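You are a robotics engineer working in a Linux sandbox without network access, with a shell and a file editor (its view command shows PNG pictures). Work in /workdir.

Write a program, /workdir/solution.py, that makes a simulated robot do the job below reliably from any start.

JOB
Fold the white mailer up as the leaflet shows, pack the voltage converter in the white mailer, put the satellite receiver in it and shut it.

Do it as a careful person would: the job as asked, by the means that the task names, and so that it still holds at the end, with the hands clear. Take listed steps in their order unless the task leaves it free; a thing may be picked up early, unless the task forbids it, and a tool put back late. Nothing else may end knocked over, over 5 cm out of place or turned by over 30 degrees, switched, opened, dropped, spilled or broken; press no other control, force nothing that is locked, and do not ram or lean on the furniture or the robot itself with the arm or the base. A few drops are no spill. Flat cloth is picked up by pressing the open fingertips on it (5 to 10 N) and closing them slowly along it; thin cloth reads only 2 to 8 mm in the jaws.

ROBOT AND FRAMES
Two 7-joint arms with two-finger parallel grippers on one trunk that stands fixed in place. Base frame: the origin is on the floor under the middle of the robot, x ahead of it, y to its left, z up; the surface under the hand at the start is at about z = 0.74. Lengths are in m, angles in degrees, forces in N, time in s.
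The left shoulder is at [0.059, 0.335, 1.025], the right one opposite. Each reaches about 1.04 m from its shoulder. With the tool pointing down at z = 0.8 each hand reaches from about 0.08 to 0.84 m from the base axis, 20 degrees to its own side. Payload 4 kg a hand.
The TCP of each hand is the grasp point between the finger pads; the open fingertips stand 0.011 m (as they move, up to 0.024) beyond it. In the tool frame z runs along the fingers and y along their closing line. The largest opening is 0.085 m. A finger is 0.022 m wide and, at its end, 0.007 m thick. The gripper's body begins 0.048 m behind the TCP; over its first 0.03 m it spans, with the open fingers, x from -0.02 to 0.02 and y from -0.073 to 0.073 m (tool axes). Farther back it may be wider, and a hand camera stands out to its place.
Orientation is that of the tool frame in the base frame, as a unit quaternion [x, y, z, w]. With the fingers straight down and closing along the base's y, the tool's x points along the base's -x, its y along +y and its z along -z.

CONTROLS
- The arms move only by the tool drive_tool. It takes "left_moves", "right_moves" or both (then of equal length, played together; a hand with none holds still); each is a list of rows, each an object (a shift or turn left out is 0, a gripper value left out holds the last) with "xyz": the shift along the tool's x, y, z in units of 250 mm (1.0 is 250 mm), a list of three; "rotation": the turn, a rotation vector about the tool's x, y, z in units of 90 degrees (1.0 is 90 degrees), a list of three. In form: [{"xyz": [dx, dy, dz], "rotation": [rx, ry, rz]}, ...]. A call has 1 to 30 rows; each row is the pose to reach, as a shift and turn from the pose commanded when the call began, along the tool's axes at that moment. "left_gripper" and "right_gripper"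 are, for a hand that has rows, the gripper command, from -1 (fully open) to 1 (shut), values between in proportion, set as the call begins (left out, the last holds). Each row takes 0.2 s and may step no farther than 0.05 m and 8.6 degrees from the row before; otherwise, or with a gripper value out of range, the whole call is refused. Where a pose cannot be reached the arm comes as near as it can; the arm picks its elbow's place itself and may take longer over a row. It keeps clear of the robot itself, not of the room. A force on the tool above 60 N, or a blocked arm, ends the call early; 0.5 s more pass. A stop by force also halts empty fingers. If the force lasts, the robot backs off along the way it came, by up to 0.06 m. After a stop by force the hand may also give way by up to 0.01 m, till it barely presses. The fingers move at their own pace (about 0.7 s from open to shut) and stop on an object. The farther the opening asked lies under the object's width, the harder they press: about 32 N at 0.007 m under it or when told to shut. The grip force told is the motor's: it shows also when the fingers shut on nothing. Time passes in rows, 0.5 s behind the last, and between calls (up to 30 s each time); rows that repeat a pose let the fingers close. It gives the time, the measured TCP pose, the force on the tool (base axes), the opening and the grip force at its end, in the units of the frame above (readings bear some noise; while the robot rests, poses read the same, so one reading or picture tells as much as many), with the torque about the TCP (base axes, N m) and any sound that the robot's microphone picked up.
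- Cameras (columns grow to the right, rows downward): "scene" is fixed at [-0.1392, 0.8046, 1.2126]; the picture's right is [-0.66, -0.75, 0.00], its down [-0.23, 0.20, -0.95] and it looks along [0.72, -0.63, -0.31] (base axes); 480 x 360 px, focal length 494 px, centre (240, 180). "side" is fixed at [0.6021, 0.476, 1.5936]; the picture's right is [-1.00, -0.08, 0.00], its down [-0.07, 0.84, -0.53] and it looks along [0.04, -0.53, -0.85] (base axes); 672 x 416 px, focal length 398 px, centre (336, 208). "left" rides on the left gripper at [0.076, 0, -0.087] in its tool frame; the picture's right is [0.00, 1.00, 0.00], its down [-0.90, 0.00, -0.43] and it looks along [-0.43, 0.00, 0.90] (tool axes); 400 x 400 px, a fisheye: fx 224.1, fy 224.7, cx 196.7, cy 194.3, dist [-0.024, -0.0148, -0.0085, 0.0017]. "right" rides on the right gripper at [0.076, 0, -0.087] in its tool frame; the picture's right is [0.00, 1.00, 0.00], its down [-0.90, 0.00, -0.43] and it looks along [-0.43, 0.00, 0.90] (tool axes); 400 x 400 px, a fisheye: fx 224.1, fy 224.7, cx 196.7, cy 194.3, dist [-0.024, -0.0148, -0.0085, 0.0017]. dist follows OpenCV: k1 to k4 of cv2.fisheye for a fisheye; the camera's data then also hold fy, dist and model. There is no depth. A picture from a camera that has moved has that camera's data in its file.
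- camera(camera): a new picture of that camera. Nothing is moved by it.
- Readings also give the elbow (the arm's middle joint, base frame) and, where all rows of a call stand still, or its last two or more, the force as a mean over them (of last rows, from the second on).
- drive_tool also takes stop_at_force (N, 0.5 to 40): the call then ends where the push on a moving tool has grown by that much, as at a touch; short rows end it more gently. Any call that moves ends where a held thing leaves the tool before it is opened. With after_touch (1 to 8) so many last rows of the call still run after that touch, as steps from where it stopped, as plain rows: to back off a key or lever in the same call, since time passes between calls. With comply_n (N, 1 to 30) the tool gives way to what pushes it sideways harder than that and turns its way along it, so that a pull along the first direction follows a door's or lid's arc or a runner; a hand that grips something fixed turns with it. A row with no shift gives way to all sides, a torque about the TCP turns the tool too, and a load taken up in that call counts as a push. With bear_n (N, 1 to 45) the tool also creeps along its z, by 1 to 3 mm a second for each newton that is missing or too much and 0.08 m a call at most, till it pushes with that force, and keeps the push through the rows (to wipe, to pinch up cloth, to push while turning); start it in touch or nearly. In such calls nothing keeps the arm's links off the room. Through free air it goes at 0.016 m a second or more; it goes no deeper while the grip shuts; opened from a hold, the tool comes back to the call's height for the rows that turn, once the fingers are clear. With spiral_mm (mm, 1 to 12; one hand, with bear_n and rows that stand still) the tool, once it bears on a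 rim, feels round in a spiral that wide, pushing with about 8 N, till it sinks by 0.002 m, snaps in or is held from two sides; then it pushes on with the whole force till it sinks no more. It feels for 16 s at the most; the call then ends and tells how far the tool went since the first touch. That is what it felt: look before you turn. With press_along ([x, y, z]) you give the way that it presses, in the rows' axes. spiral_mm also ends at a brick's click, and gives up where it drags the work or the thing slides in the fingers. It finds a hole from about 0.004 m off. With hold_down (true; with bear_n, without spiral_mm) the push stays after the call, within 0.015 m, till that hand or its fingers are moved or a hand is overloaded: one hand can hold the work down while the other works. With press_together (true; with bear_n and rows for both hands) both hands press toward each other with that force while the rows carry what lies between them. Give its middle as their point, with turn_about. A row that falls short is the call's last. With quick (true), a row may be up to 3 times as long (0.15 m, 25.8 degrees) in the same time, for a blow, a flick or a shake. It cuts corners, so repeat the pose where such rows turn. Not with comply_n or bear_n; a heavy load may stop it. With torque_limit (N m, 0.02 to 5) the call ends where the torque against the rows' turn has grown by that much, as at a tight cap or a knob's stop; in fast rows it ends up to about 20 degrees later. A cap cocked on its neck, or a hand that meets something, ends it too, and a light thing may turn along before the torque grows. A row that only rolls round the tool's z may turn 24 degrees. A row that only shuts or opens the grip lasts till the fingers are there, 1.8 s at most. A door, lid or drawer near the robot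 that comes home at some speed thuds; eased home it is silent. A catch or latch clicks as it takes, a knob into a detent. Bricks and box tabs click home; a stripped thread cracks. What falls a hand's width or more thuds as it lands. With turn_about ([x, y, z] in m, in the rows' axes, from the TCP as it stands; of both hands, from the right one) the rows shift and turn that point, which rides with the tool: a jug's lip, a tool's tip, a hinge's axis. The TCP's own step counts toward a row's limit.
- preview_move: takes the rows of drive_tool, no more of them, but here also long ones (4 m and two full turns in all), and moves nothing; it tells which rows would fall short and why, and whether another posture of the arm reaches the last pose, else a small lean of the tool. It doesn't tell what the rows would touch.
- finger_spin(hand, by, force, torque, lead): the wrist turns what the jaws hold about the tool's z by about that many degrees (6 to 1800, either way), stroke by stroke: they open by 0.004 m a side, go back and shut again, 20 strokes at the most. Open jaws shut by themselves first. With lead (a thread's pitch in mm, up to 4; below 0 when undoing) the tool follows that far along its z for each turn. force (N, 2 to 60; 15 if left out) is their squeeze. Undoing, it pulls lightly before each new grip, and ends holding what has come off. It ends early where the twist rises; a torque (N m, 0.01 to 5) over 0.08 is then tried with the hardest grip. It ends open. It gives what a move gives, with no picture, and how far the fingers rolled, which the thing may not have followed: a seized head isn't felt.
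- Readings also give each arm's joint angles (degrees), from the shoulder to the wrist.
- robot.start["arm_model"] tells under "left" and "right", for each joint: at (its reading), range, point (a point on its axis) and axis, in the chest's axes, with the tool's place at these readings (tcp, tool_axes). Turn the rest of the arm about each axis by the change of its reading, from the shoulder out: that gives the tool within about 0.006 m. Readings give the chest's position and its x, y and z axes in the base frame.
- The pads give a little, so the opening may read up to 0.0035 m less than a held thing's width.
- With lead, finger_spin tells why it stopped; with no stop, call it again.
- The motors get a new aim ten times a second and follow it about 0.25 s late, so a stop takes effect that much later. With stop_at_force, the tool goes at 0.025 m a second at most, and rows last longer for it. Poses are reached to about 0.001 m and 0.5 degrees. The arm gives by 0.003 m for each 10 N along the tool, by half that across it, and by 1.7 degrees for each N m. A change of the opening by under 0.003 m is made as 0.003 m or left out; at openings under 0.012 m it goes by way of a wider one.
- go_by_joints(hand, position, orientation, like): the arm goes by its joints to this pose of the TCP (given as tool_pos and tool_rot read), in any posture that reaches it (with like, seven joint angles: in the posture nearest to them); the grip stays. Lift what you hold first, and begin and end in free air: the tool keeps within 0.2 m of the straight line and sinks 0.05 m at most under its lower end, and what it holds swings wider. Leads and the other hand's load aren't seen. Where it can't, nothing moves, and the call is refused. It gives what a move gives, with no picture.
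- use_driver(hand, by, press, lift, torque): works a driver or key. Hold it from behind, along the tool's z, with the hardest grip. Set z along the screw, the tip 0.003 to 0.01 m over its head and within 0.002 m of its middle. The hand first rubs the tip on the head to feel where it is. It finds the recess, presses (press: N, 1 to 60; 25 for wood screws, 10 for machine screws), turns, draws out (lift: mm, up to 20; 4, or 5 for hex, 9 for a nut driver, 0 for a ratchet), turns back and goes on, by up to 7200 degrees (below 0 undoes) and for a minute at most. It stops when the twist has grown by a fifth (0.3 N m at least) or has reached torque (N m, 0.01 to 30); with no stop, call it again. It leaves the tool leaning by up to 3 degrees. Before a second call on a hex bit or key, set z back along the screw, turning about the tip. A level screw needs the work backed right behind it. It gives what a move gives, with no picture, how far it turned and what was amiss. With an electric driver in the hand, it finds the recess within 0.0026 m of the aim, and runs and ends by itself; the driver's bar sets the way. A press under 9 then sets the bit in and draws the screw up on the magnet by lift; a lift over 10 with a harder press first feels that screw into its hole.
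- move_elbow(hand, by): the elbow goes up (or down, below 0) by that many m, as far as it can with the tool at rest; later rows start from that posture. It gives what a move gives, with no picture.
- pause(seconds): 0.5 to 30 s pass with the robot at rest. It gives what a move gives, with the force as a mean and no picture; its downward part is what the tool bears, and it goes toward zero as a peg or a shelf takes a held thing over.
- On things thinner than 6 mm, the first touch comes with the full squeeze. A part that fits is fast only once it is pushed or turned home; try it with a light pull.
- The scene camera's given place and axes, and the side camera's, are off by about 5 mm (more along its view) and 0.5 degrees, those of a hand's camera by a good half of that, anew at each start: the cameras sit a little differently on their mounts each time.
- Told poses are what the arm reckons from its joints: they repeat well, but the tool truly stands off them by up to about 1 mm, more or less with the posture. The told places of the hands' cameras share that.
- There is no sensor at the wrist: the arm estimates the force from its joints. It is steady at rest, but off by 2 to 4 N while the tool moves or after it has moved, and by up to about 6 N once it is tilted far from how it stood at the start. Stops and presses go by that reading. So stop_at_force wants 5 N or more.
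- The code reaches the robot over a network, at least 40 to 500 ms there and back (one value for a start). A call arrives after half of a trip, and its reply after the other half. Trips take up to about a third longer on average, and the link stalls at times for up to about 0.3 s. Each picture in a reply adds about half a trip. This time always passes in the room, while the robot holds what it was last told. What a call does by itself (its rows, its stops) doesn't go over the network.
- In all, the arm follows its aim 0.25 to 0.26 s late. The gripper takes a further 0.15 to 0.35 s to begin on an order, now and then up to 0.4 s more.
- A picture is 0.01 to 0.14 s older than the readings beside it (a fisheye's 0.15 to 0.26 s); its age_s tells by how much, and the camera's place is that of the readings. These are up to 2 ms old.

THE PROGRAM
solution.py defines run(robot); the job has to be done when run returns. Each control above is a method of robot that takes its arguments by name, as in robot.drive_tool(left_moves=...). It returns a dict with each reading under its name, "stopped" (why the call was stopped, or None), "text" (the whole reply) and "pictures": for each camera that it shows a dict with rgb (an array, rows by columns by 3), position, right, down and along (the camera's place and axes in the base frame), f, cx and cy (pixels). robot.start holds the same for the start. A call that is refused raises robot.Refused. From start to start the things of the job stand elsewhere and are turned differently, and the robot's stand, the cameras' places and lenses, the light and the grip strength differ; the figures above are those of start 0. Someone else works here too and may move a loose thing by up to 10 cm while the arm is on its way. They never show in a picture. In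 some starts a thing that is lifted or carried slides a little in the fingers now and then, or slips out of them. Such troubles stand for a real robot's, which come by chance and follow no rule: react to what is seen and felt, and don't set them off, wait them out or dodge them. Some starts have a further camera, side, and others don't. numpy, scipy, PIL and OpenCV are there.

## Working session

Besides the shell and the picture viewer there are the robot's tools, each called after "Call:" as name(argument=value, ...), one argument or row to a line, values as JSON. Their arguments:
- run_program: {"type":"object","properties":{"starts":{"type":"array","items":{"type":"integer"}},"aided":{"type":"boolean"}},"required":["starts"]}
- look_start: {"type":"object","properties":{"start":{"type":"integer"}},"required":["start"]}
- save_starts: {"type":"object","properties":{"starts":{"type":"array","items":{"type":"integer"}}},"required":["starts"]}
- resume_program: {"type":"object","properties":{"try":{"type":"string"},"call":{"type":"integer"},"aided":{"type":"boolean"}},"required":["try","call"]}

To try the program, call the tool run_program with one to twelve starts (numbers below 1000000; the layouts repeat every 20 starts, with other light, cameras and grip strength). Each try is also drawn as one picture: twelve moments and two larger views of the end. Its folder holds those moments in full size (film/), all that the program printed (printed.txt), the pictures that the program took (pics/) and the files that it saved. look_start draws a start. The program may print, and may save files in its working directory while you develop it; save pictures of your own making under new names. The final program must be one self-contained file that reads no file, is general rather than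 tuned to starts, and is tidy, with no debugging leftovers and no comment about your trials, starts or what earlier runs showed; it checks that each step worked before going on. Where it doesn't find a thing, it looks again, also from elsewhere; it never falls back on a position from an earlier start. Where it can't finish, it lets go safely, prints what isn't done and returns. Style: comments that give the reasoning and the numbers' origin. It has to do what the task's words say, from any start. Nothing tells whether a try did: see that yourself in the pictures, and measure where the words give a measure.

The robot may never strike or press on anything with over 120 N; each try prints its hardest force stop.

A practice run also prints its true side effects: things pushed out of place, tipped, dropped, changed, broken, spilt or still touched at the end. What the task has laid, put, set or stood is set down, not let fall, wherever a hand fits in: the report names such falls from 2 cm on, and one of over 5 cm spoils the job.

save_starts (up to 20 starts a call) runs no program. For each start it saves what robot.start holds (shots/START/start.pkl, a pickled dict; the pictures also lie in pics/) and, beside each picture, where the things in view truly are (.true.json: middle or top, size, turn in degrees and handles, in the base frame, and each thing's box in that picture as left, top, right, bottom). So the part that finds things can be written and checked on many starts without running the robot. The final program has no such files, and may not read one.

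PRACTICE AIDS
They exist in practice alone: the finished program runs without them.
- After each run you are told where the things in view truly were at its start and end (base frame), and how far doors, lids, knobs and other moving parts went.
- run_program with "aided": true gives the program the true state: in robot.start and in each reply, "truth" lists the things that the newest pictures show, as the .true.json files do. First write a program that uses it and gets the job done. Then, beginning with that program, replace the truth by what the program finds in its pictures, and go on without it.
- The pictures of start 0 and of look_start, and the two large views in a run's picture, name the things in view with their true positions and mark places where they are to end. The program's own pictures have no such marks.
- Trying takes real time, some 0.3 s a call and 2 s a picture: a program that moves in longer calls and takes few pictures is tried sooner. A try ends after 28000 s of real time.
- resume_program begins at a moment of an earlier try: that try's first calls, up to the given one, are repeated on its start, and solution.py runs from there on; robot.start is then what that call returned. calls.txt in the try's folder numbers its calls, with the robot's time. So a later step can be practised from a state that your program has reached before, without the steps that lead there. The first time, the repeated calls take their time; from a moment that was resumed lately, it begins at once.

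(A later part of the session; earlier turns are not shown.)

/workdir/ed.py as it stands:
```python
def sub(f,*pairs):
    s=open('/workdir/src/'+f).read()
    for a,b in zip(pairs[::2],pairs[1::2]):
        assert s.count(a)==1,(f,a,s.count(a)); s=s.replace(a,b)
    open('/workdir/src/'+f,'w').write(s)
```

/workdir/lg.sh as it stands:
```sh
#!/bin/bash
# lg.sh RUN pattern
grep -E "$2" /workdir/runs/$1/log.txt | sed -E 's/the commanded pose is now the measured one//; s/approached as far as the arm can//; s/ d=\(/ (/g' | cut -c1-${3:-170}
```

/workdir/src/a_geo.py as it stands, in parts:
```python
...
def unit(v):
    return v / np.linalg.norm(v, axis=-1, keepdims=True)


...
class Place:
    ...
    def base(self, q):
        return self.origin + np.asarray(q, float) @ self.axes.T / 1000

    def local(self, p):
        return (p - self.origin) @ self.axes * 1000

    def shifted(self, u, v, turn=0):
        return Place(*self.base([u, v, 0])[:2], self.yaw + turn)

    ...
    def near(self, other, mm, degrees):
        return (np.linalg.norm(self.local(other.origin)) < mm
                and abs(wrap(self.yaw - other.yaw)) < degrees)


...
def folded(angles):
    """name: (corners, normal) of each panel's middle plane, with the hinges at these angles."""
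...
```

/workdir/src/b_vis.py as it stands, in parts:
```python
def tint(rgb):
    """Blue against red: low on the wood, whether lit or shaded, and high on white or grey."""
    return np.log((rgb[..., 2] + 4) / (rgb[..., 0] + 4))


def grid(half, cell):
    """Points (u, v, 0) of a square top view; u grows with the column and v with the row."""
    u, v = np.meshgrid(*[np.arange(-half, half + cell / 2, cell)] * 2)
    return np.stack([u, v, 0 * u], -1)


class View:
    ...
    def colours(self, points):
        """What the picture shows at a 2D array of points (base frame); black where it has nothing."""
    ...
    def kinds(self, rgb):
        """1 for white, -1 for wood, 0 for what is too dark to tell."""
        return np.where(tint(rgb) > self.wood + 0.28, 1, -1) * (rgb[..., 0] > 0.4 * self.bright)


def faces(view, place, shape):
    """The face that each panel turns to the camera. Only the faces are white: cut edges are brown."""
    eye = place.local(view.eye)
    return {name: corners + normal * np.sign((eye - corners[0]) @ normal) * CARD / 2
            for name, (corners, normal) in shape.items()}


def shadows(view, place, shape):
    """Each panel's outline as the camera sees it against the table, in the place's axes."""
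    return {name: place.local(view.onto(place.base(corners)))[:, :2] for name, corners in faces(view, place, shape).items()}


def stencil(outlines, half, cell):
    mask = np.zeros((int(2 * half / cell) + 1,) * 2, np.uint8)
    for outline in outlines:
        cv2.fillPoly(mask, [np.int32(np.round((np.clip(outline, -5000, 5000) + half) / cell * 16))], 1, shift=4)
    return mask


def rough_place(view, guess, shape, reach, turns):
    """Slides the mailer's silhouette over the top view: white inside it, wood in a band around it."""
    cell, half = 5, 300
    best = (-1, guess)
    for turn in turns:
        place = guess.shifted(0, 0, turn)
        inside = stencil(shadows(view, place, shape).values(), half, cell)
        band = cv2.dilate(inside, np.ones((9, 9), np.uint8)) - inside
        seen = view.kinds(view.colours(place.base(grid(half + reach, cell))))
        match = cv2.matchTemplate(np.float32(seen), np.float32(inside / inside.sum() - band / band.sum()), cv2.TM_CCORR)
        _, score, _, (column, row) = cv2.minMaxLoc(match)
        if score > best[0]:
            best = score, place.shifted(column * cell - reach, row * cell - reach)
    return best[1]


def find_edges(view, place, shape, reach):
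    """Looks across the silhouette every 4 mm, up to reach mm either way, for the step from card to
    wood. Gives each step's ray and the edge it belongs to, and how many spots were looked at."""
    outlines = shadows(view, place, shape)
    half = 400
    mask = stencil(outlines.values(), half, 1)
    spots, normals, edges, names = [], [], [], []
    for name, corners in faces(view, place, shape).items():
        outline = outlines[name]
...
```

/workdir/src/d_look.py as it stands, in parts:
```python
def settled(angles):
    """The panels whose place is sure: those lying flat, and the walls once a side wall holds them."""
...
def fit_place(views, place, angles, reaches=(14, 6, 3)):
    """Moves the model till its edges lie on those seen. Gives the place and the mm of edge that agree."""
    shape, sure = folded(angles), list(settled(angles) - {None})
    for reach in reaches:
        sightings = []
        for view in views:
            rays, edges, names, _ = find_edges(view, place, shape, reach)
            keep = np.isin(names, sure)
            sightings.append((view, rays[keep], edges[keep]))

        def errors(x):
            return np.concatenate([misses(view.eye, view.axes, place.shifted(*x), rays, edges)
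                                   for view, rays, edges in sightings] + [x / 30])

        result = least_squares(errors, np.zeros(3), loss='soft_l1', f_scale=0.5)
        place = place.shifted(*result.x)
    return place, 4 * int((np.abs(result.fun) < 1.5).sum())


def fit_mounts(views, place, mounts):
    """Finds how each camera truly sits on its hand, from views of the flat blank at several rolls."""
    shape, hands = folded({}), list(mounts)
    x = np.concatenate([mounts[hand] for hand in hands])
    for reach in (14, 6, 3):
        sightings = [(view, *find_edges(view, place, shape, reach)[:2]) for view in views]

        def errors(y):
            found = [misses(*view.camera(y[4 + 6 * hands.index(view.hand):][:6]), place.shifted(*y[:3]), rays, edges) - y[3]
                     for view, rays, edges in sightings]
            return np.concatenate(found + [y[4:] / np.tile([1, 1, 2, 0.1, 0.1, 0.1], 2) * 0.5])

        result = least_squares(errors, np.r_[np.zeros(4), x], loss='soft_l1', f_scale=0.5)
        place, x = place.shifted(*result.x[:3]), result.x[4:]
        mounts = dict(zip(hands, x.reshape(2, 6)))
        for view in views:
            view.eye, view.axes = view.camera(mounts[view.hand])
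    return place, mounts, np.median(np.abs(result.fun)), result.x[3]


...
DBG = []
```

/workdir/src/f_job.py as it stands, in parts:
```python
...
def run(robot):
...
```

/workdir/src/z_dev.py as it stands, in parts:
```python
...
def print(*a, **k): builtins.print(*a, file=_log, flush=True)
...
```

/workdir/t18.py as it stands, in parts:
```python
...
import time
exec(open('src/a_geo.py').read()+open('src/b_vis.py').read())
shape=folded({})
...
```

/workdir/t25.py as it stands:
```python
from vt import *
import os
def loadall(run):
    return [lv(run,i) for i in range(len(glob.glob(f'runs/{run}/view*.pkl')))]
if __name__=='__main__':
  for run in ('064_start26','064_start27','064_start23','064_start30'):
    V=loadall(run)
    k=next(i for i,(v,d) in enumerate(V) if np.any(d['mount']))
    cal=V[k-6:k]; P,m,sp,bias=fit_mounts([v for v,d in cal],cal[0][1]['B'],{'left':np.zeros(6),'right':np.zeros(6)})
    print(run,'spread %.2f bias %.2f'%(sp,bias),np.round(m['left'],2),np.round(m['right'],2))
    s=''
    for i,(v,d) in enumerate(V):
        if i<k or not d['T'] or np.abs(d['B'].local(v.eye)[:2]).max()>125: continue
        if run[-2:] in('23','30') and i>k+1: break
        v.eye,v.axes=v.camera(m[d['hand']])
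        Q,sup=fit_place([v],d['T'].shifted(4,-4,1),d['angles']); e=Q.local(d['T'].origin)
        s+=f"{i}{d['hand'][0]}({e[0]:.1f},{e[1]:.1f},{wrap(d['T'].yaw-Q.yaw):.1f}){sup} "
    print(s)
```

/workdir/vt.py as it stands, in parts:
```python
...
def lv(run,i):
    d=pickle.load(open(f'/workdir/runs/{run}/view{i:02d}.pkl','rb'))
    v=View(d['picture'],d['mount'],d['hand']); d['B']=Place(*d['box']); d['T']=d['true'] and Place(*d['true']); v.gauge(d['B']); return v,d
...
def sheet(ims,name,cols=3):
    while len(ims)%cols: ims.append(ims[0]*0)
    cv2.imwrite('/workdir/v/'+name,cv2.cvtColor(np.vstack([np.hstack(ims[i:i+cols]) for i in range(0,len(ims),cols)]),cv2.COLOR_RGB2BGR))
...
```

Call:
resume_program(
  try="064_start26",
  call=122,
  aided=true,
)

```text
start 26: the program ran to its end; ended at 389 s after 42 calls; force stops 0; side effects: pm box right side is still touched; pm box right inner is still touched; pm box left side is still touched; pm box left inner is still touched; picture: runs/068_start26/film.png
truly, at the start (base frame, m): white mailer middle [0.382, 0.066, 0.741], turned -80.0 degrees; voltage converter middle [0.53, -0.381, 0.761], turned -14.0 degrees; white mailer inside top [0.386, 0.067, 0.743], turned -80.0 degrees; satellite receiver middle [0.554, -0.289, 0.761], turned -14.0 degrees; white mailer back wall middle [0.465, 0.081, 0.741], turned to -0.0 degrees (shut 90.0, open 0.0); white mailer lid middle [0.547, 0.095, 0.741], turned to -0.0 degrees (shut 90.0, open 0.0); white mailer left back ear middle [0.444, 0.192, 0.741], turned to 0.0 degrees (shut 90.0, open 0.0); white mailer right back ear middle [0.483, -0.032, 0.741], turned to 0.0 degrees (shut 90.0, open 0.0); white mailer left lid wing middle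 [0.529, 0.198, 0.741], turned to 0.0 degrees (shut 90.0, open 0.0); white mailer left outer wall middle [0.36, 0.188, 0.741], turned to -0.0 degrees (shut 90.0, open 0.0); small work board middle [0.542, -0.335, 0.746], turned -14.0 degrees; white mailer right lid wing middle [0.565, -0.008, 0.741], turned to 0.0 degrees (shut 90.0, open 0.0); white mailer right outer wall middle [0.403, -0.056, 0.741], turned to -0.0 degrees (shut 90.0, open 0.0); white mailer front wall middle [0.299, 0.052, 0.741], turned to 0.0 degrees (shut 90.0, open 0.0); white mailer left wall top middle [0.354, 0.222, 0.741], turned to 0.0 degrees (shut 90.0, open 0.0); white mailer tuck flap middle [0.625, 0.109, 0.741], turned to -0.0 degrees (shut 90.0, open 0.0)
truly, at the end (base frame, m): white mailer middle [0.456, 0.03, 0.742], turned -90.0 degrees; voltage converter middle [0.53, -0.381, 0.761], turned -14.0 degrees; white mailer inside top [0.46, 0.03, 0.743], turned -90.0 degrees; satellite receiver middle [0.554, -0.289, 0.761], turned -14.0 degrees; white mailer left back ear middle [0.486, 0.12, 0.771], turned to 89.5 degrees (shut 90.0, open 0.0); white mailer right wall top middle [0.457, -0.06, 0.803], turned to 87.6 degrees (shut 90.0, open 0.0); white mailer right inner wall middle [0.457, -0.057, 0.773], turned to 92.9 degrees (shut 90.0, open 0.0); white mailer right outer wall middle [0.457, -0.063, 0.772], turned to 90.0 degrees (shut 90.0, open 0.0); white mailer left outer wall middle [0.456, 0.123, 0.773], turned to 89.6 degrees (shut 90.0, open 0.0); white mailer left inner wall middle [0.456, 0.117, 0.773], turned to 87.2 degrees (shut 90.0, open 0.0); white mailer right front ear middle [0.427, -0.06, 0.77], turned to 89.5 degrees (shut 90.0, open 0.0); white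 mailer left wall top middle [0.456, 0.12, 0.803], turned to 93.3 degrees (shut 90.0, open 0.0); white mailer left front ear middle [0.426, 0.12, 0.771], turned to 89.5 degrees (shut 90.0, open 0.0); white mailer left lid wing middle [0.51, 0.134, 0.856], turned to -0.0 degrees (shut 90.0, open 0.0); white mailer right lid wing middle [0.511, -0.074, 0.855], turned to 1.3 degrees (shut 90.0, open 0.0); white mailer back wall middle [0.51, 0.03, 0.772], turned to 90.4 degrees (shut 90.0, open 0.0)
truly, parts that move: white mailer back wall turns from 90 (shut) to 0 (open) degrees: -0 at the start, -0 to 91 on the way, 90.4 at the end; white mailer lid turns from 90 (shut) to 0 (open) degrees: -0 at the start, -2.7 to -0 on the way, -1.4 at the end; white mailer left back ear turns from 90 (shut) to 0 (open) degrees: 0 at the start, 0 to 89.8 on the way, 89.5 at the end; white mailer right back ear turns from 90 (shut) to 0 (open) degrees: 0 at the start, 0 to 0 on the way, 0 at the end; white mailer left lid wing turns from 90 (shut) to 0 (open) degrees: 0 at the start, 0 to 0 on the way, -0 at the end; white mailer left outer wall turns from 90 (shut) to 0 (open) degrees: -0 at the start, -0 to 90.1 on the way, 89.6 at the end; white mailer right lid wing turns from 90 (shut) to 0 (open) degrees: 0 at the start, 0 to 1.4 on the way, 1.3 at the end; white mailer right outer wall turns from 90 (shut) to 0 (open) degrees: -0 at the start, -0 to 90.3 on the way, 90 at the end
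```

```bash
cd /workdir; ./lg.sh 068_start26 . 150 | grep -v MOVED
```

```text
[123] 295s squeeze 24 R(94.3,0.2,21.2) F(-4,0,3) w25.7 o8 (-2.3,-1.4,0.0) RIW=63 ROW=89 RWT=98 LBE=90 LFE=90 FW=91 BW=90
[124] 296s squeeze 17 R(94.8,1.4,21.6) F(-4,-1,3) w21.9 o8 (0.0,-0.6,0.5) RIW=72 RWT=91
[125] 298s squeeze 10 R(95.1,1.0,22.0) F(-4,0,3) w20.0 o8 (0.2,-0.6,0.5) RIW=82 RWT=84
[126] 300s squeeze 0 R(94.6,1.0,22.5) F(-1,0,7) w9.2 o8 (0.6,-0.6,0.3) RIW=111 RWT=69 LBE=87 LFE=87 L=-3
[127] 302s lean1 R(90.1,10.5,27.1) F(-0,2,-0) w15.7 o8 (0.6,-0.6,0.3) 
[128] 304s lean2 R(89.7,37.5,36.5) F(-0,2,1) w15.7 o8 (0.6,-0.6,0.3) 
[129] 305s lean R(89.6,36.6,26.8) F(1,2,3) w15.7 o8 (0.6,-0.6,0.3) 
[130] 307s shut R(90.0,36.6,27.0) F(1,2,3) w9.2 o8 (0.7,-0.6,0.3) 
[131] 309s press clicks=0 R(90.3,37.4,26.5) F(3,-4,33) w9.7 o7 (0.7,-0.6,0.3) 
  > [132] heard: click, click
[132] 310s press clicks=2 R(90.1,37.9,23.3) F(3,-5,38) w9.7 o7 (0.7,-0.6,0.3) RIW=99 RWT=81
[133] 312s press clicks=2 R(90.0,37.9,23.0) F(3,-5,42) w9.7 o7 (0.7,-0.6,0.3) 
[134] 313s press clicks=2 R(90.0,37.8,22.3) F(3,-6,44) w9.7 o7 (0.7,-0.4,0.4) RIW=94 RWT=86
[135] 316s eased clicks=2 R(90.0,37.8,22.0) F(1,2,3) w9.7 o8 (0.7,-0.4,0.4) RWT=89
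[137] 320s pinch R(89.9,0.6,29.2) F(-0,0,1) w9.7 o-2 (-0.1,0.4,0.3) 
[138] 322s pinch R(89.4,0.9,29.0) F(0,-4,14) w9.7 o-2 (-0.1,0.4,0.3) 
[140] 325s look0 l before (-0.0,0.4,0.3) after (1.5,-2.3,-1.0) 
  (truth taken)
[142] 332s hook lag=4.6 aimed=-5.5 L(218.1,0.4,-0.7) F(7,-0,-2) w61.3 o14 (1.0,-0.0,-0.0) 
[143] 336s hook16 lag=3.8 L(214.8,0.3,14.8) F(5,-1,-2) w61.3 o10 (1.9,-0.0,-0.0) LWT=6 LIW=6
[145] 347s side over L(53.4,0.5,85.0) F(-0,1,1) w59.9 o10 (2.0,0.5,-0.0) LOW=84 LWT=56 LIW=18
[148] 359s rolled L(47.5,0.5,34.4) F(-2,-1,-0) w50.0 o6 (-0.4,-0.6,0.1) LBE=90 LOW=90 LWT=99 LIW=27
[150] 362s squeeze 24 L(96.0,0.4,20.8) F(0,-0,-1) w24.8 o7 (-1.4,-0.6,0.1) LIW=61
[151] 364s squeeze 17 L(96.5,0.6,21.0) F(-2,0,0) w22.7 o8 (-1.2,-0.6,-0.1) LWT=94 LIW=68
[152] 366s squeeze 10 L(96.6,0.5,21.1) F(-1,-1,2) w20.8 o7 (-1.2,-0.6,-0.1) LWT=88 LIW=77
[153] 368s squeeze 0 L(96.7,0.8,21.6) F(-2,-1,3) w16.7 o4 (-1.2,-0.6,-0.1) LWT=76 LIW=94
[154] 370s squeeze 21 L(95.9,0.8,20.2) F(2,-1,-1) w21.3 o6 (-1.0,-0.8,-0.3) LWT=72 LIW=101
[155] 371s squeeze 0 L(94.6,1.0,20.5) F(4,-1,-2) w9.2 o6 (0.0,-0.6,-0.0) LIW=110
[156] 373s lean1 L(90.4,9.9,26.5) F(1,-1,-0) w16.5 o4 (-0.6,-0.6,0.1) LWT=78 LIW=102
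[157] 376s lean2 L(90.1,37.2,35.4) F(2,-0,0) w16.5 o3 (-1.0,-1.0,-0.0) 
[158] 378s lean L(90.5,37.8,26.7) F(1,-0,-1) w16.5 o5 (-1.0,-1.0,-0.0) 
[159] 380s shut L(90.7,37.7,26.9) F(1,0,1) w9.7 o4 (-0.4,-1.0,0.1) 
  > [160] heard: click, click
[160] 382s press clicks=2 L(90.5,38.1,26.7) F(5,-8,29) w9.7 o7 (-0.4,-0.8,0.3) 
[161] 383s press clicks=2 L(90.4,38.9,23.6) F(6,-8,35) w9.7 o4 (-0.4,-0.8,0.3) LWT=81
[162] 385s press clicks=2 L(90.5,39.2,22.5) F(7,-9,41) w9.7 o4 (-0.4,-0.6,0.1) LWT=88 LIW=93
[163] 386s press clicks=2 L(90.4,39.2,22.0) F(7,-10,44) w9.7 o7 (-0.4,-0.6,0.1) LWT=90 LIW=90
[164] 389s eased clicks=2 L(90.3,37.7,21.7) F(3,1,-1) w9.7 o8 (0.0,-1.6,-0.0) LWT=93 LIW=87
[164] 389s END (0.0,-1.6,-0.0) 
```

```bash
cd /workdir; python t25.py; python vt.py 064_start26 34 35 51 >/dev/null; cp v/a.png v/b.png; python vt.py 068_start26 0; python - <<'E'
import cv2,numpy as np
a=cv2.imread('/workdir/v/a.png'); b=cv2.imread('/workdir/v/b.png')
ims=[b[60:400,i*600:(i+1)*600] for i in range(3)]+[a[60:400]]
cv2.imwrite('/workdir/v/a.png',cv2.resize(np.vstack([np.hstack(ims[:2]),np.hstack(ims[2:])]),None,fx=1.3,fy=1.3,interpolation=cv2.INTER_CUBIC))
E
```

```text
064_start26 spread 0.36 bias 0.58 [ 1.14  1.54 -0.42 -0.19  0.38  0.06] [-2.11  2.27 -1.07 -0.01  0.01 -0.29]
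17l(0.0,-0.2,-0.2)916 18r(0.3,-1.1,-0.2)1004 19r(0.4,-1.0,-0.0)840 20l(0.7,-0.1,-0.3)400 21r(0.5,-0.6,-0.3)424 22l(1.3,0.3,-0.3)424 23r(0.7,-0.5,-0.3)388 24l(0.9,0.2,-0.3)400 25r(0.6,-0.5,-0.3)384 26r(-0.8,-0.0,-0.4)248 27l(1.2,0.0,-0.2)436 28r(0.4,-0.4,-0.2)480 29l(1.7,0.7,-0.0)216 30l(1.0,0.2,-0.3)432 31r(0.4,-0.7,-0.3)456 32r(-0.4,-1.5,-0.0)256 33l(0.2,-4.5,-1.8)568 34l(0.4,-1.7,-0.3)472 35r(-1.0,-1.8,-0.6)448 39l(0.0,-1.1,-0.3)480 43l(0.4,-1.4,-0.6)476 44l(0.7,-1.8,-0.2)468 45r(0.7,-2.3,-0.4)472 46l(0.7,-0.8,-0.1)348 47l(0.2,-2.1,-0.0)480 48r(0.5,-2.7,-0.3)420 49r(0.4,-0.6,-1.3)320 50l(0.5,-2.1,-0.1)428 51r(0.8,-2.7,0.0)368 52l(-0.0,-1.2,-0.2)504 53r(0.8,-1.6,-0.3)496 
064_start27 spread 0.46 bias 0.68 [-1.69 -0.47 -2.36 -0.09  0.18 -0.09] [-4.14 -0.9  -3.58 -0.41  0.22 -0.21]
17l(-1.3,-0.8,-0.0)772 18r(-1.3,-1.1,0.0)964 19l(-1.5,0.7,-0.1)908 20r(-0.5,-0.9,-0.1)888 21l(-1.5,-0.8,-0.1)688 22r(-0.8,-1.0,-0.1)904 23r(-0.8,-0.9,0.0)700 24l(-0.7,0.0,-0.1)336 25r(-1.1,-0.4,0.0)388 26r(-2.4,0.7,-0.1)232 27l(-1.4,1.5,-0.1)316 28r(-1.0,-0.0,0.0)420 29l(1.1,1.2,0.0)196 30l(-0.7,0.3,-0.1)352 31r(-0.9,-0.2,-0.1)464 32r(-2.1,-0.0,-0.0)244 33l(0.5,-5.9,-2.0)384 34l(-1.1,0.6,0.3)448 35r(-2.0,-0.6,0.5)356 39l(-1.0,0.8,0.3)444 43l(1.3,0.8,0.4)432 44l(1.1,0.6,0.5)412 45r(0.1,-0.6,0.7)384 46l(1.4,0.9,0.8)440 47l(0.9,0.1,0.2)396 48r(-0.2,-0.5,0.2)328 49r(-0.2,0.0,-0.4)372 50l(1.3,-0.5,-0.6)532 51r(0.0,-1.4,0.1)308 52l(0.8,-1.8,0.1)288 53r(-0.1,-2.3,0.0)144 
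064_start23 spread 0.42 bias -0.05 [ 2.74 -0.2  -1.24 -0.12  0.29 -0.14] [ 0.55 -1.22 -2.    0.04  0.17 -0.11]
13l(-0.6,0.0,-0.2)968 
064_start30 spread 0.43 bias 0.57 [ 0.98  2.66  0.02 -0.01 -0.56  0.13] [ 1.66  3.29 -3.82  0.09  0.03  0.15]
13l(-0.9,-1.0,0.2)892 
```

View /workdir/v/a.png

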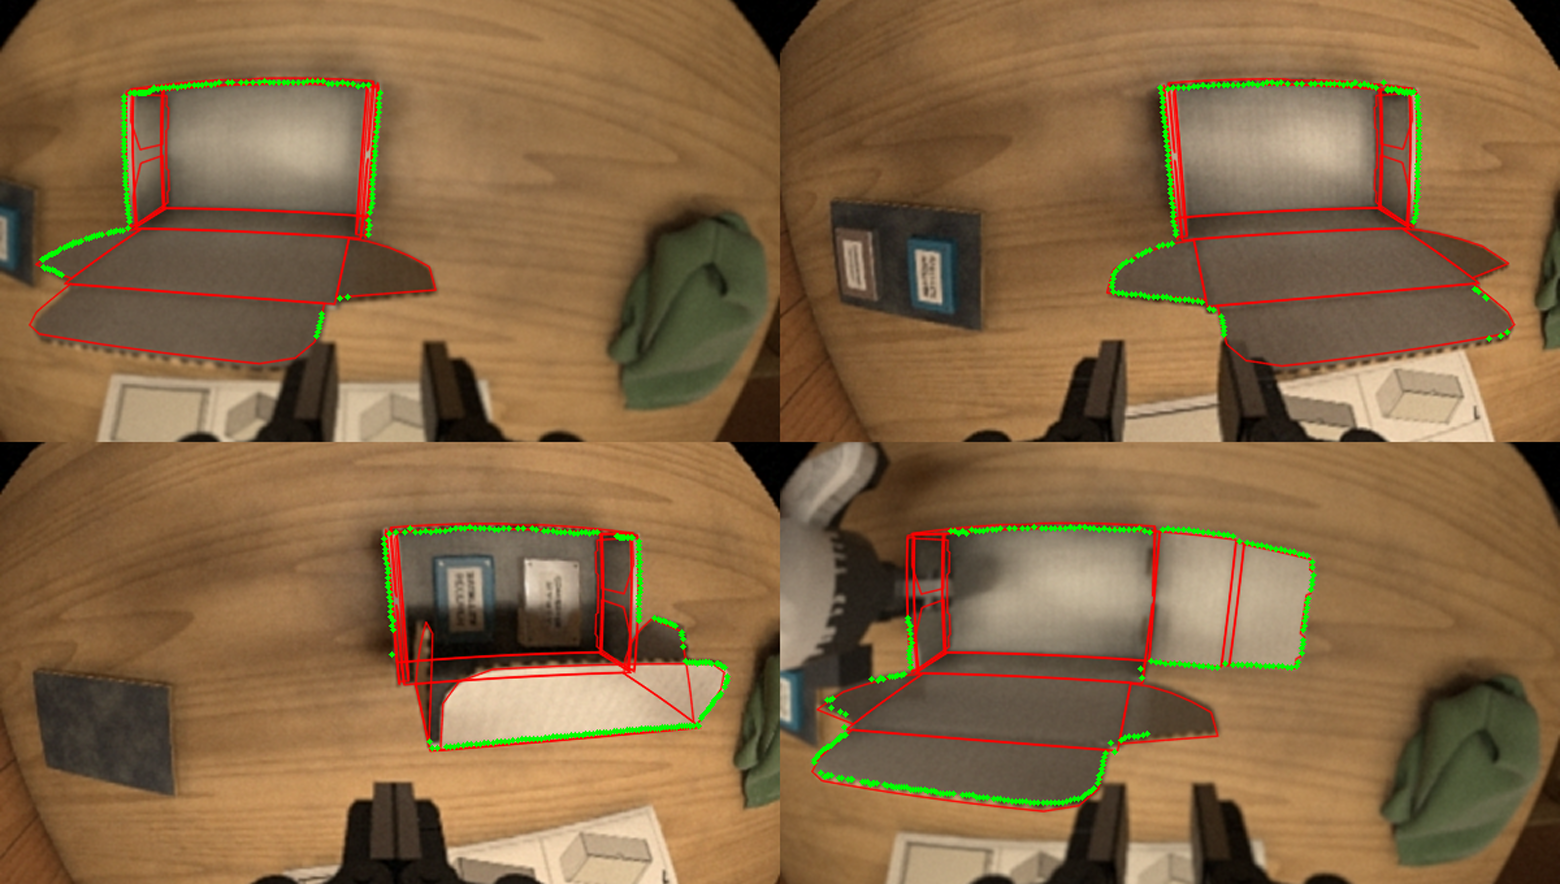

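```bash
cd /workdir; python - <<'E'
from ed import sub
sub('d_look.py','''def fit_mounts(''','''def find_place(views, guess, angles):
    """Tries the mailer where it was, and where its silhouette matches best within 130 mm."""
    rough = rough_place(views[0], guess, folded(angles), 130, range(-40, 41, 5))
    return max((fit_place(views, start, angles) for start in (guess, rough)), key=lambda fit: fit[1])


def hinge_angle(views, place, angles, name, candidates):
    """The angle of one hinge at which the silhouette covers the most card and the least wood."""
    half, cell = 400, 2
    scores = np.zeros(len(candidates))
    for view in views:
        rgb = view.colours(place.base(grid(half, cell)))
        card = np.clip((tint(rgb) - view.wood - 0.17) / 0.08, -1, 1) * (rgb[..., 0] > 0.25 * view.bright)
        scores += [(card * stencil(shadows(view, place, folded({**angles, name: a})).values(), half, cell)).sum()
                   for a in candidates]
    DBG.append(scores)
    return candidates[scores.argmax()]


def fit_mounts(''')
E
cat > t27.py <<'E'
from vt import *
import time
NM={'front':'front wall','back':'back wall','flap':'tuck flap','lid':'lid'}
for s in('left','right'): NM.update({s+' wing':s+' lid wing',s+' front ear':s+' front ear',s+' back ear':s+' back ear',s+' outer':s+' outer wall'})
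def test(run,pairs):
  for i,names in pairs:
    try: V=[lv(run,i),lv(run,i+1)]
    except FileNotFoundError: continue
    d=V[0][1]; vs=[v for v,_ in V]; t=time.time(); P,sup=find_place(vs,d['B'].shifted(60,-50,12),d['angles']); e=P.local(d['T'].origin)
    s=f"{run} {i} e=({e[0]:.1f},{e[1]:.1f}) sup{sup} {time.time()-t:.1f}s:"
    for n in names:
        c=np.arange(-10,101,2) if n in('front','back','lid','flap') else np.array([0,90])
        a=hinge_angle(vs,P,d['angles'],n,c); tr=d['truth'].get('white mailer '+NM[n],{}).get('now')
        s+=f" {n}={a}/{tr and round(tr)}"+(f"[{np.diff(DBG[-1])[0]:.0f}]" if len(c)==2 else '')
    print(s)
EARS=[f'{s} {w} ear' for s in('right','left') for w in('front','back')]
if __name__=='__main__':
  for run in('064_start26','064_start27'):
    test(run,[(17 if run[-1]=='6' else 21,['front','back']),(20 if run[-1]=='6' else 24,['front','back']+EARS),(27,EARS),(30,EARS+['right outer','left outer']),(34,['lid','flap','left wing','right wing','right outer','left outer']),(47,['lid','flap','left wing','right wing']),(50,['lid','flap','left wing','right wing']),(52,['lid'])])
E
python t27.py
```

```text
064_start26 17 e=(0.1,-0.5) sup1904 0.3s: front=68/69 back=0/0.0
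064_start26 20 e=(0.6,-0.3) sup832 0.3s: front=68/69 back=68/68 right front ear=0/-0.0[-498] right back ear=0/-1[-801] left front ear=0/-0.0[-503] left back ear=0/-1[-806]
064_start26 27 e=(0.8,-0.2) sup916 0.3s: right front ear=90/89[546] right back ear=90/88[849] left front ear=0/-0.0[-695] left back ear=0/-1[-964]
064_start26 30 e=(0.7,-0.3) sup984 0.3s: right front ear=90/89[525] right back ear=90/88[825] left front ear=90/88[563] left back ear=90/87[721] right outer=0/0.0[-4465] left outer=0/0.0[-4518]
064_start26 34 e=(0.5,-1.8) sup920 0.3s: lid=-10/-1 flap=-2/0.0 left wing=0/-1[-81] right wing=0/1[-1930] right outer=90/90[2126] left outer=90/90[1206]
064_start26 47 e=(0.4,-2.4) sup852 0.3s: lid=-2/-1 flap=-2/0.0 left wing=90/94[1886] right wing=0/1[-1980]
064_start26 50 e=(11.4,91.2) sup60 0.3s: lid=100/1 flap=-4/56 left wing=90/93[121] right wing=90/93[85]
064_start26 52 e=(0.4,-1.4) sup992 0.3s: lid=86/91
064_start27 21 e=(-1.1,-0.8) sup1700 0.3s: front=66/68 back=2/0.0
064_start27 24 e=(-0.9,-0.2) sup756 0.3s: front=68/68 back=66/67 right front ear=0/-1[-519] right back ear=0/-1[-823] left front ear=0/-1[-520] left back ear=0/-1[-811]
064_start27 27 e=(-1.2,0.5) sup748 0.3s: right front ear=90/87[601] right back ear=90/86[495] left front ear=0/-1[-703] left back ear=0/-1[-959]
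064_start27 30 e=(-0.7,0.1) sup844 0.3s: right front ear=90/87[605] right back ear=90/85[534] left front ear=90/88[587] left back ear=90/84[323] right outer=0/0.0[-4579] left outer=0/0[-4474]
064_start27 34 e=(0.0,-0.1) sup848 0.3s: lid=-2/0 flap=-4/-0.0 left wing=90/0.0[174] right wing=0/1[-2010] right outer=90/90[2229] left outer=90/90[1346]
064_start27 47 e=(0.2,-0.3) sup728 0.2s: lid=-2/-1 flap=-6/-0.0 left wing=90/93[1072] right wing=0/1[-1957]
064_start27 50 e=(-41.1,-28.2) sup84 0.3s: lid=28/1 flap=100/0.0 left wing=90/92[787] right wing=90/93[1139]
064_start27 52 e=(0.7,-2.0) sup412 0.2s: lid=90/47
```

```bash
cd /workdir; python - <<'E'
from ed import sub
import re
sub('b_vis.py','''* (rgb[..., 0] > 0.4 * self.bright)
''','''* (rgb[..., 0] > 0.4 * self.bright)

    def card(self, points):
        """From 1 for card to -1 for wood; 0 for the black fingers. Card that faces down is lit by the
        table and takes on its tint, but is then far darker."""
        rgb = self.colours(points)
        light = rgb[..., 0] / self.bright
        return np.clip(np.maximum(tint(rgb) - self.wood - 0.17, 0.66 - light) / 0.08, -1, 1) * (light > 0.25)
''')
s=open('src/b_vis.py').read()
a=s.index('def rough_place'); b=s.index('def find_edges')
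s=s[:a]+'''def rough_place(views, guess, angles, reach, turns):
    """Slides the mailer's silhouette over the top views: card inside it, wood in a band around it."""
    cell, half = 5, 300
    shape, sure, best = folded(angles), settled(angles), (-np.inf, guess)
    for turn in turns:
        place, match = guess.shifted(0, 0, turn), 0
        for view in views:
            outlines = shadows(view, place, shape)
            inside = stencil([outlines[name] for name in outlines if name in sure], half, cell)
            band = cv2.dilate(inside, np.ones((9, 9), np.uint8)) > stencil(outlines.values(), half, cell)
            match += cv2.matchTemplate(np.float32(view.card(place.base(grid(half + reach, cell)))),
                                       np.float32(inside / inside.sum() - band / band.sum()), cv2.TM_CCORR)
        _, score, _, (column, row) = cv2.minMaxLoc(match)
        if score > best[0]:
            best = score, place.shifted(column * cell - reach, row * cell - reach)
    return best[1]


'''+s[b:]
open('src/b_vis.py','w').write(s)
s=open('src/d_look.py').read()
a=s.index('def find_place'); b=s.index('def fit_mounts')
s=s[:a]+'''def find_place(views, guess, angles):
    """Tries the mailer where it was, and where its silhouette matches best within 130 mm."""
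    rough = rough_place(views, guess, angles, 130, range(-40, 41, 5))
    rough = rough_place(views, rough, angles, 30, range(-6, 7, 3))
    return max((fit_place(views, start, angles) for start in (guess, rough)), key=lambda fit: fit[1])


def likeliest(views, place, angles, options):
    """Of several settings of the hinges, the one whose silhouette covers most card and least wood."""
    half, cell = 400, 2
    scores = np.zeros(len(options))
    for view in views:
        card = view.card(place.base(grid(half, cell)))
        scores += [(card * stencil(shadows(view, place, folded(angles | option)).values(), half, cell)).sum()
                   for option in options]
    DBG.append(scores)
    return options[scores.argmax()]


'''+s[b:]
open('src/d_look.py','w').write(s)
s=open('t27.py').read()
s=s.replace("a=hinge_angle(vs,P,d['angles'],n,c);","a=likeliest(vs,P,d['angles'],[{n:x} for x in c])[n];")
s=s.replace("    print(s)\nEARS","    if i==52: s+=str(likeliest(vs,P,d['angles'],[dict(lid=91,flap=88)]+[dict(lid=l,flap=f) for l in range(0,81,8) for f in (0,30,60,90)]))+str(np.sort(DBG[-1]-DBG[-1][0])[-3:].round())\n    print(s)\nEARS")
open('t27.py','w').write(s)
E
python t27.py; cat > t28.py <<'E'
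from vt import *
rng=np.random.default_rng(0)
for run in('064_start26','064_start27','064_start23','064_start30'):
  s=run+': '
  for i in range(13,54):
    try: v,d=lv(run,i)
    except FileNotFoundError: break
    if not d['T'] or np.abs(d['T'].local(v.eye)[:2]).max()>200 or not np.any(d['mount']): continue
    if run[-2:] in('23','30') and i>14: break
    bad=0; sup=[]
    for k in range(4):
        a=rng.uniform(0,6.3); P,n=find_place([v],d['T'].shifted(95*np.cos(a),95*np.sin(a),rng.uniform(-25,25)),d['angles']); sup.append(n)
        bad+=not P.near(d['T'],7,3)
    s+=f" {i}:{min(sup)}"+(f"(BAD{bad})" if bad else '')
  print(s)
E
python t28.py
```

```text
064_start26 17 e=(0.1,-0.5) sup1904 0.4s: front=68/69 back=40/0.0
064_start26 20 e=(0.6,-0.3) sup832 0.4s: front=68/69 back=68/68 right front ear=0/-0.0[-536] right back ear=0/-1[-801] left front ear=0/-0.0[-507] left back ear=0/-1[-806]
064_start26 27 e=(0.8,-0.2) sup916 0.5s: right front ear=90/89[379] right back ear=90/88[693] left front ear=0/-0.0[-695] left back ear=0/-1[-964]
064_start26 30 e=(0.7,-0.3) sup976 0.5s: right front ear=90/89[362] right back ear=90/88[711] left front ear=90/88[530] left back ear=90/87[613] right outer=0/0.0[-4439] left outer=0/0.0[-4505]
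064_start26 34 e=(0.5,-1.8) sup920 0.4s: lid=-10/-1 flap=-2/0.0 left wing=0/-1[-1839] right wing=0/1[-1927] right outer=90/90[1282] left outer=90/90[1198]
064_start26 47 e=(0.3,-2.4) sup860 0.4s: lid=-2/-1 flap=-4/0.0 left wing=90/94[1896] right wing=0/1[-1776]
064_start26 50 e=(1.6,-2.3) sup852 0.4s: lid=2/1 flap=66/56 left wing=90/93[1539] right wing=90/93[1589]
064_start26 52 e=(0.4,-1.4) sup984 0.4s: lid=84/91{'lid': 80, 'flap': 90}[-88.   0. 129.]
064_start27 21 e=(-1.1,-0.8) sup1700 0.4s: front=52/68 back=2/0.0
064_start27 24 e=(-0.9,-0.2) sup756 0.5s: front=60/68 back=66/67 right front ear=0/-1[-519] right back ear=0/-1[-823] left front ear=0/-1[-520] left back ear=0/-1[-811]
064_start27 27 e=(-1.2,0.5) sup748 0.4s: right front ear=90/87[377] right back ear=90/86[373] left front ear=0/-1[-705] left back ear=0/-1[-959]
064_start27 30 e=(-0.7,0.1) sup836 0.4s: right front ear=90/87[395] right back ear=90/85[378] left front ear=90/88[534] left back ear=90/84[255] right outer=0/0.0[-4552] left outer=0/0[-4472]
064_start27 34 e=(-1.7,-0.0) sup892 0.4s: lid=-2/0 flap=-4/-0.0 left wing=0/0.0[-1805] right wing=0/1[-1992] right outer=90/90[424] left outer=90/90[1178]
064_start27 47 e=(0.4,10.9) sup276 0.4s: lid=-6/-1 flap=-10/-0.0 left wing=90/93[441] right wing=0/1[-834]
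064_start27 50 e=(1.7,76.5) sup80 0.4s: lid=58/1 flap=-10/0.0 left wing=90/92[111] right wing=0/93[-111]
064_start27 52 e=(-4.0,80.5) sup100 0.4s: lid=88/47{'lid': 91, 'flap': 88}[-311. -111.    0.]
064_start26:  16:1176 17:936 18:1028 19:856 20:420 21:432 22:436 23:424 24:420 25:428 26:36(BAD1) 27:444 28:504 29:36(BAD3) 30:488 31:496 32:40(BAD2) 33:572 34:472 35:464 38:12(BAD4) 39:476 42:32(BAD4) 43:472 44:464 45:472 46:348 47:476 48:12(BAD2) 49:108(BAD3) 50:428 51:88(BAD2) 52:504 53:492
064_start27:  16:1184 17:860 18:1008 19:928 20:920 21:772 22:924 23:716 24:356 25:416 26:232 27:320 28:476 29:60(BAD3) 30:368 31:484 32:44(BAD4) 33:392 34:420 35:404 38:12(BAD4) 39:424 42:16(BAD4) 43:432 44:204(BAD2) 45:384 46:124(BAD2) 47:392 48:124(BAD1) 49:80(BAD4) 50:108(BAD3) 51:12(BAD2) 52:208(BAD2) 53:44(BAD4)
064_start23:  13:976 14:1044
064_start30:  13:920 14:1000
```

```bash
cd /workdir; cat > t29.py <<'E'
from vt import *
ims=[]
for a in sys.argv[1:]:
    run,i=a.split('/'); v,d=lv('064_start'+run if len(run)<4 else run,int(i)); P=d['T'] or d['B']
    pts=P.base(grid(300,1.5))[::-1]
    rgb=v.colours(pts); c=v.card(pts); t=np.clip((tint(rgb)-v.wood)*400+60,0,255)
    ims+= [np.uint8(rgb),np.uint8(np.dstack([t]*3)),np.uint8(np.dstack([c*127+127]*3))]
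sheet([i[40:-60] for i in ims],'a.png',3)
E
python t29.py 27/21 27/50 27/52 26/51 26/29
```

```text
(no output)
```

View /workdir/v/a.png

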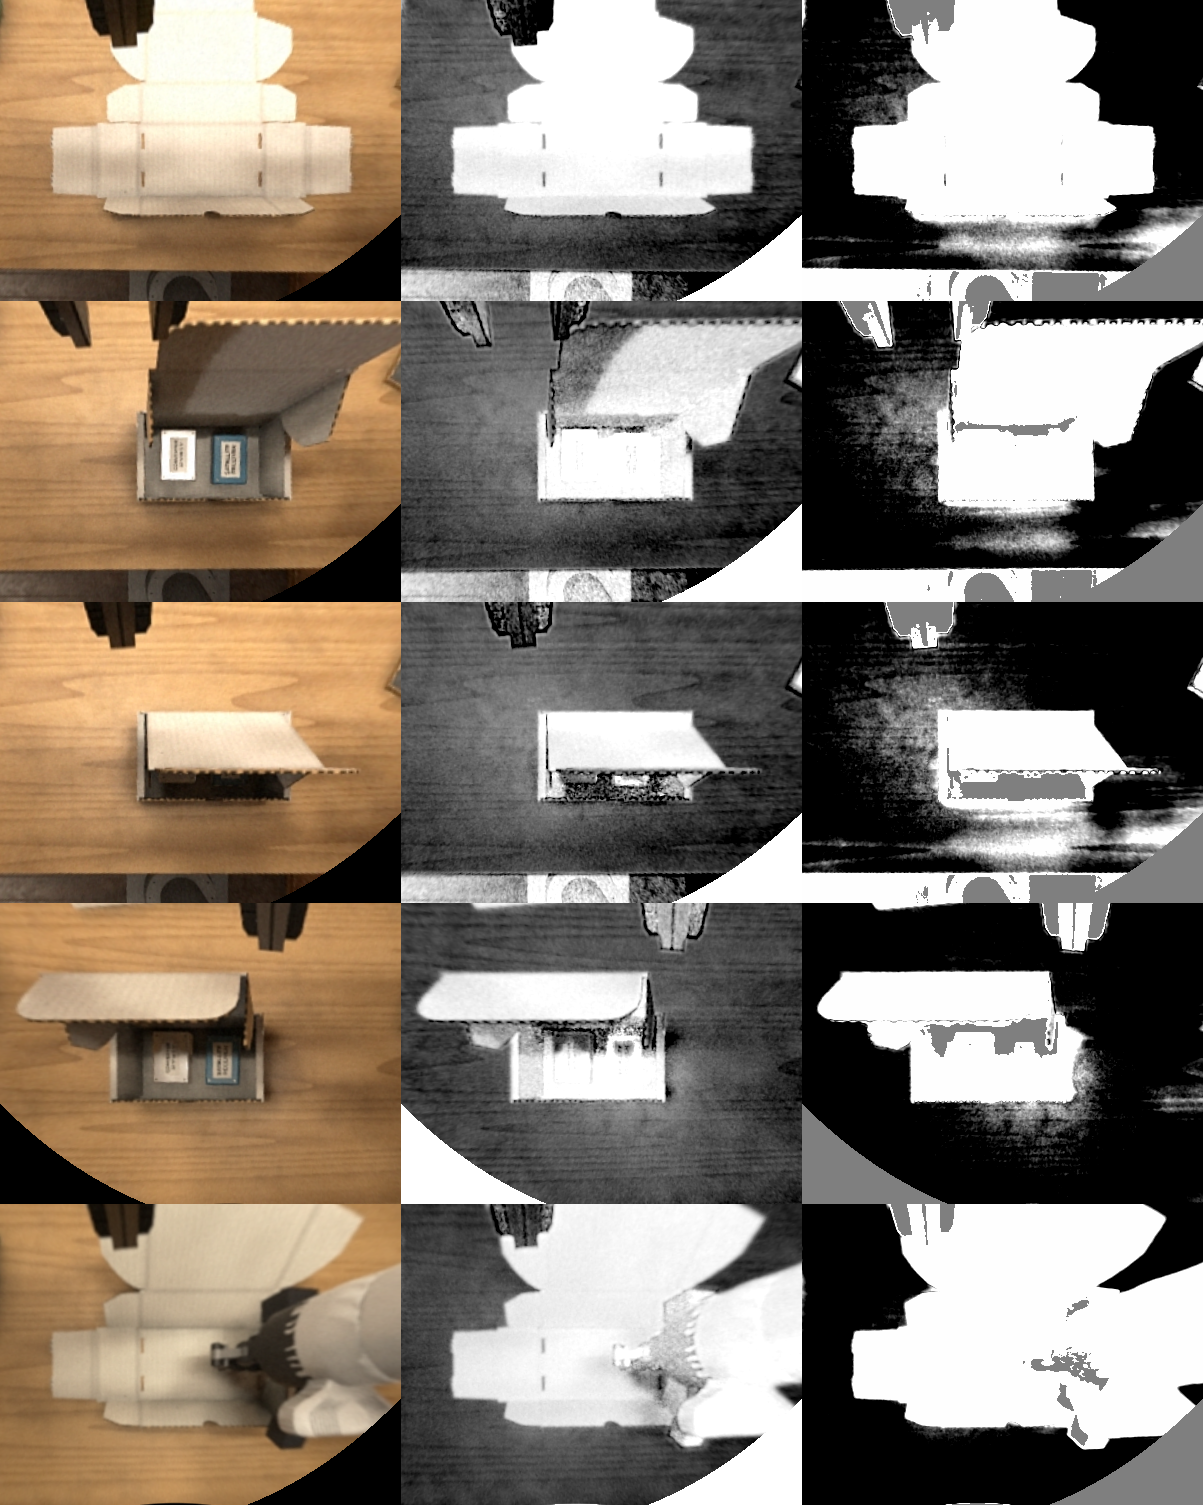

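```bash
cd /workdir; python - <<'E'
from ed import sub
sub('b_vis.py','''        return np.clip(np.maximum(tint(rgb) - self.wood - 0.17, 0.66 - light) / 0.08, -1, 1) * (light > 0.25)
''','''        return np.clip((tint(rgb) - self.wood - 0.2 * np.log(light + 0.01) - 0.24) / 0.07, -1, 1) * (light > 0.25)
''')
sub('d_look.py','''    return place, 4 * int((np.abs(result.fun) < 1.5).sum())
''','''    normals = unit(result.jac[:-3, :2][np.abs(result.fun[:-3]) < 1.5])
    return place, 4 * np.linalg.eigvalsh(normals.T @ normals)[0]
''','''    half, cell = 400, 2
    scores = np.zeros(len(options))
    for view in views:
        card = view.card(place.base(grid(half, cell)))
''','''    half, cell = 286, 2
    points, scores = grid(half, cell), np.zeros(len(options))
    for view in views:
        card = view.card(place.base(points)) * (np.abs(points[..., 0]) < 250)
''')
E
sed -i 's/sup{sup}/sup{sup:.0f}/' t27.py; python t27.py; cat > t28.py <<'E'
from vt import *
rng=np.random.default_rng(0)
for run in('064_start26','064_start27'):
  s=run+': '
  for i in range(17,54):
    try: v,d=lv(run,i)
    except FileNotFoundError: break
    if not d['T'] or np.abs(d['T'].local(v.eye)[:2]).max()>200 or not np.any(d['mount']) or i in(38,42): continue
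    bad=0; sup=[]; wrong=[0]
    for k in range(8):
        a=k*np.pi/4; r=rng.uniform(25,100); G=d['T'].shifted(r*np.cos(a),r*np.sin(a),rng.uniform(-25,25)*(k%3==0))
        P,n=fit_place([v],G,d['angles'])
        if not P.near(d['T'],7,3): wrong.append(n)
        if k%2: P,n=find_place([v],G,d['angles']); bad+=not P.near(d['T'],7,3)
    s+=f" {i}:{fit_place([v],d['T'].shifted(2,2),d['angles'])[1]:.0f}/{max(wrong):.0f}"+(f"(BAD{bad})" if bad else '')
  print(s)
E
python t28.py
```

```text
064_start26 17 e=(0.1,-0.5) sup799 0.4s: front=68/69 back=0/0.0
064_start26 20 e=(0.6,-0.3) sup309 0.4s: front=68/69 back=68/68 right front ear=0/-0.0[-497] right back ear=0/-1[-786] left front ear=0/-0.0[-492] left back ear=0/-1[-793]
064_start26 27 e=(0.8,-0.2) sup293 0.4s: right front ear=90/89[662] right back ear=90/88[885] left front ear=0/-0.0[-668] left back ear=0/-1[-936]
064_start26 30 e=(0.7,-0.3) sup301 0.4s: right front ear=90/89[655] right back ear=90/88[863] left front ear=90/88[657] left back ear=90/87[858] right outer=0/0.0[-4454] left outer=0/0.0[-4512]
064_start26 34 e=(0.5,-1.8) sup420 0.4s: lid=-10/-1 flap=-2/0.0 left wing=0/-1[-580] right wing=0/1[-1894] right outer=90/90[2169] left outer=90/90[2230]
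064_start26 47 e=(0.3,-2.4) sup412 0.4s: lid=0/-1 flap=-2/0.0 left wing=90/94[1814] right wing=0/1[-1921]
064_start26 50 e=(0.6,-2.2) sup352 0.4s: lid=4/1 flap=66/56 left wing=90/93[1375] right wing=90/93[1506]
064_start26 52 e=(0.4,-1.4) sup470 0.4s: lid=86/91{'lid': 91, 'flap': 88}[-431.  -72.    0.]
064_start27 21 e=(-1.1,-0.8) sup662 0.4s: front=66/68 back=0/0.0
064_start27 24 e=(-0.9,-0.2) sup249 0.5s: front=68/68 back=66/67 right front ear=0/-1[-509] right back ear=0/-1[-801] left front ear=0/-1[-513] left back ear=0/-1[-784]
064_start27 27 e=(-1.2,0.5) sup221 0.4s: right front ear=90/87[632] right back ear=90/86[790] left front ear=0/-1[-698] left back ear=0/-1[-939]
064_start27 30 e=(-0.7,0.1) sup225 0.5s: right front ear=90/87[629] right back ear=90/85[806] left front ear=90/88[641] left back ear=90/84[769] right outer=0/0.0[-4581] left outer=0/0[-4490]
064_start27 34 e=(-1.3,0.0) sup348 0.5s: lid=-2/0 flap=-4/-0.0 left wing=0/0.0[-434] right wing=0/1[-1846] right outer=90/90[2348] left outer=90/90[2169]
064_start27 47 e=(0.2,-0.3) sup347 0.5s: lid=-2/-1 flap=-6/-0.0 left wing=90/93[1693] right wing=0/1[-1854]
064_start27 50 e=(1.1,-0.8) sup324 0.4s: lid=-10/1 flap=4/0.0 left wing=90/92[1420] right wing=90/93[1555]
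064_start27 52 e=(0.7,-2.0) sup78 0.4s: lid=88/47{'lid': 91, 'flap': 88}[-106.  -62.    0.]
064_start26:  17:378/43 18:421/45 19:349/38 20:161/16 21:157/8 22:161/11 23:153/56 24:153/8 25:161/12 26:76/4 27:161/16 28:161/12 29:68/32(BAD3) 30:161/4 31:133/20 32:76/20(BAD3) 33:140/8 34:216/1 35:200/1 39:224/4 43:220/0 44:216/0 45:232/0 46:132/0 47:216/1 48:192/13 49:144/8 50:200/20 51:156/12 52:241/3 53:225/3
064_start27:  17:309/32 18:405/41 19:350/26 20:353/28 21:301/63 22:349/32 23:272/38 24:105/8 25:161/8 26:64/4(BAD2) 27:69/16 28:157/40 29:56/20(BAD4) 30:89/8 31:157/0 32:64/16(BAD3) 33:108/4 34:192/100 35:180/0 39:176/0 43:204/0 44:168/1 45:180/0 46:124/0 47:184/0 48:148/39 49:140/6 50:124/20 51:116/8 52:39/153(BAD1) 53:43/71
```

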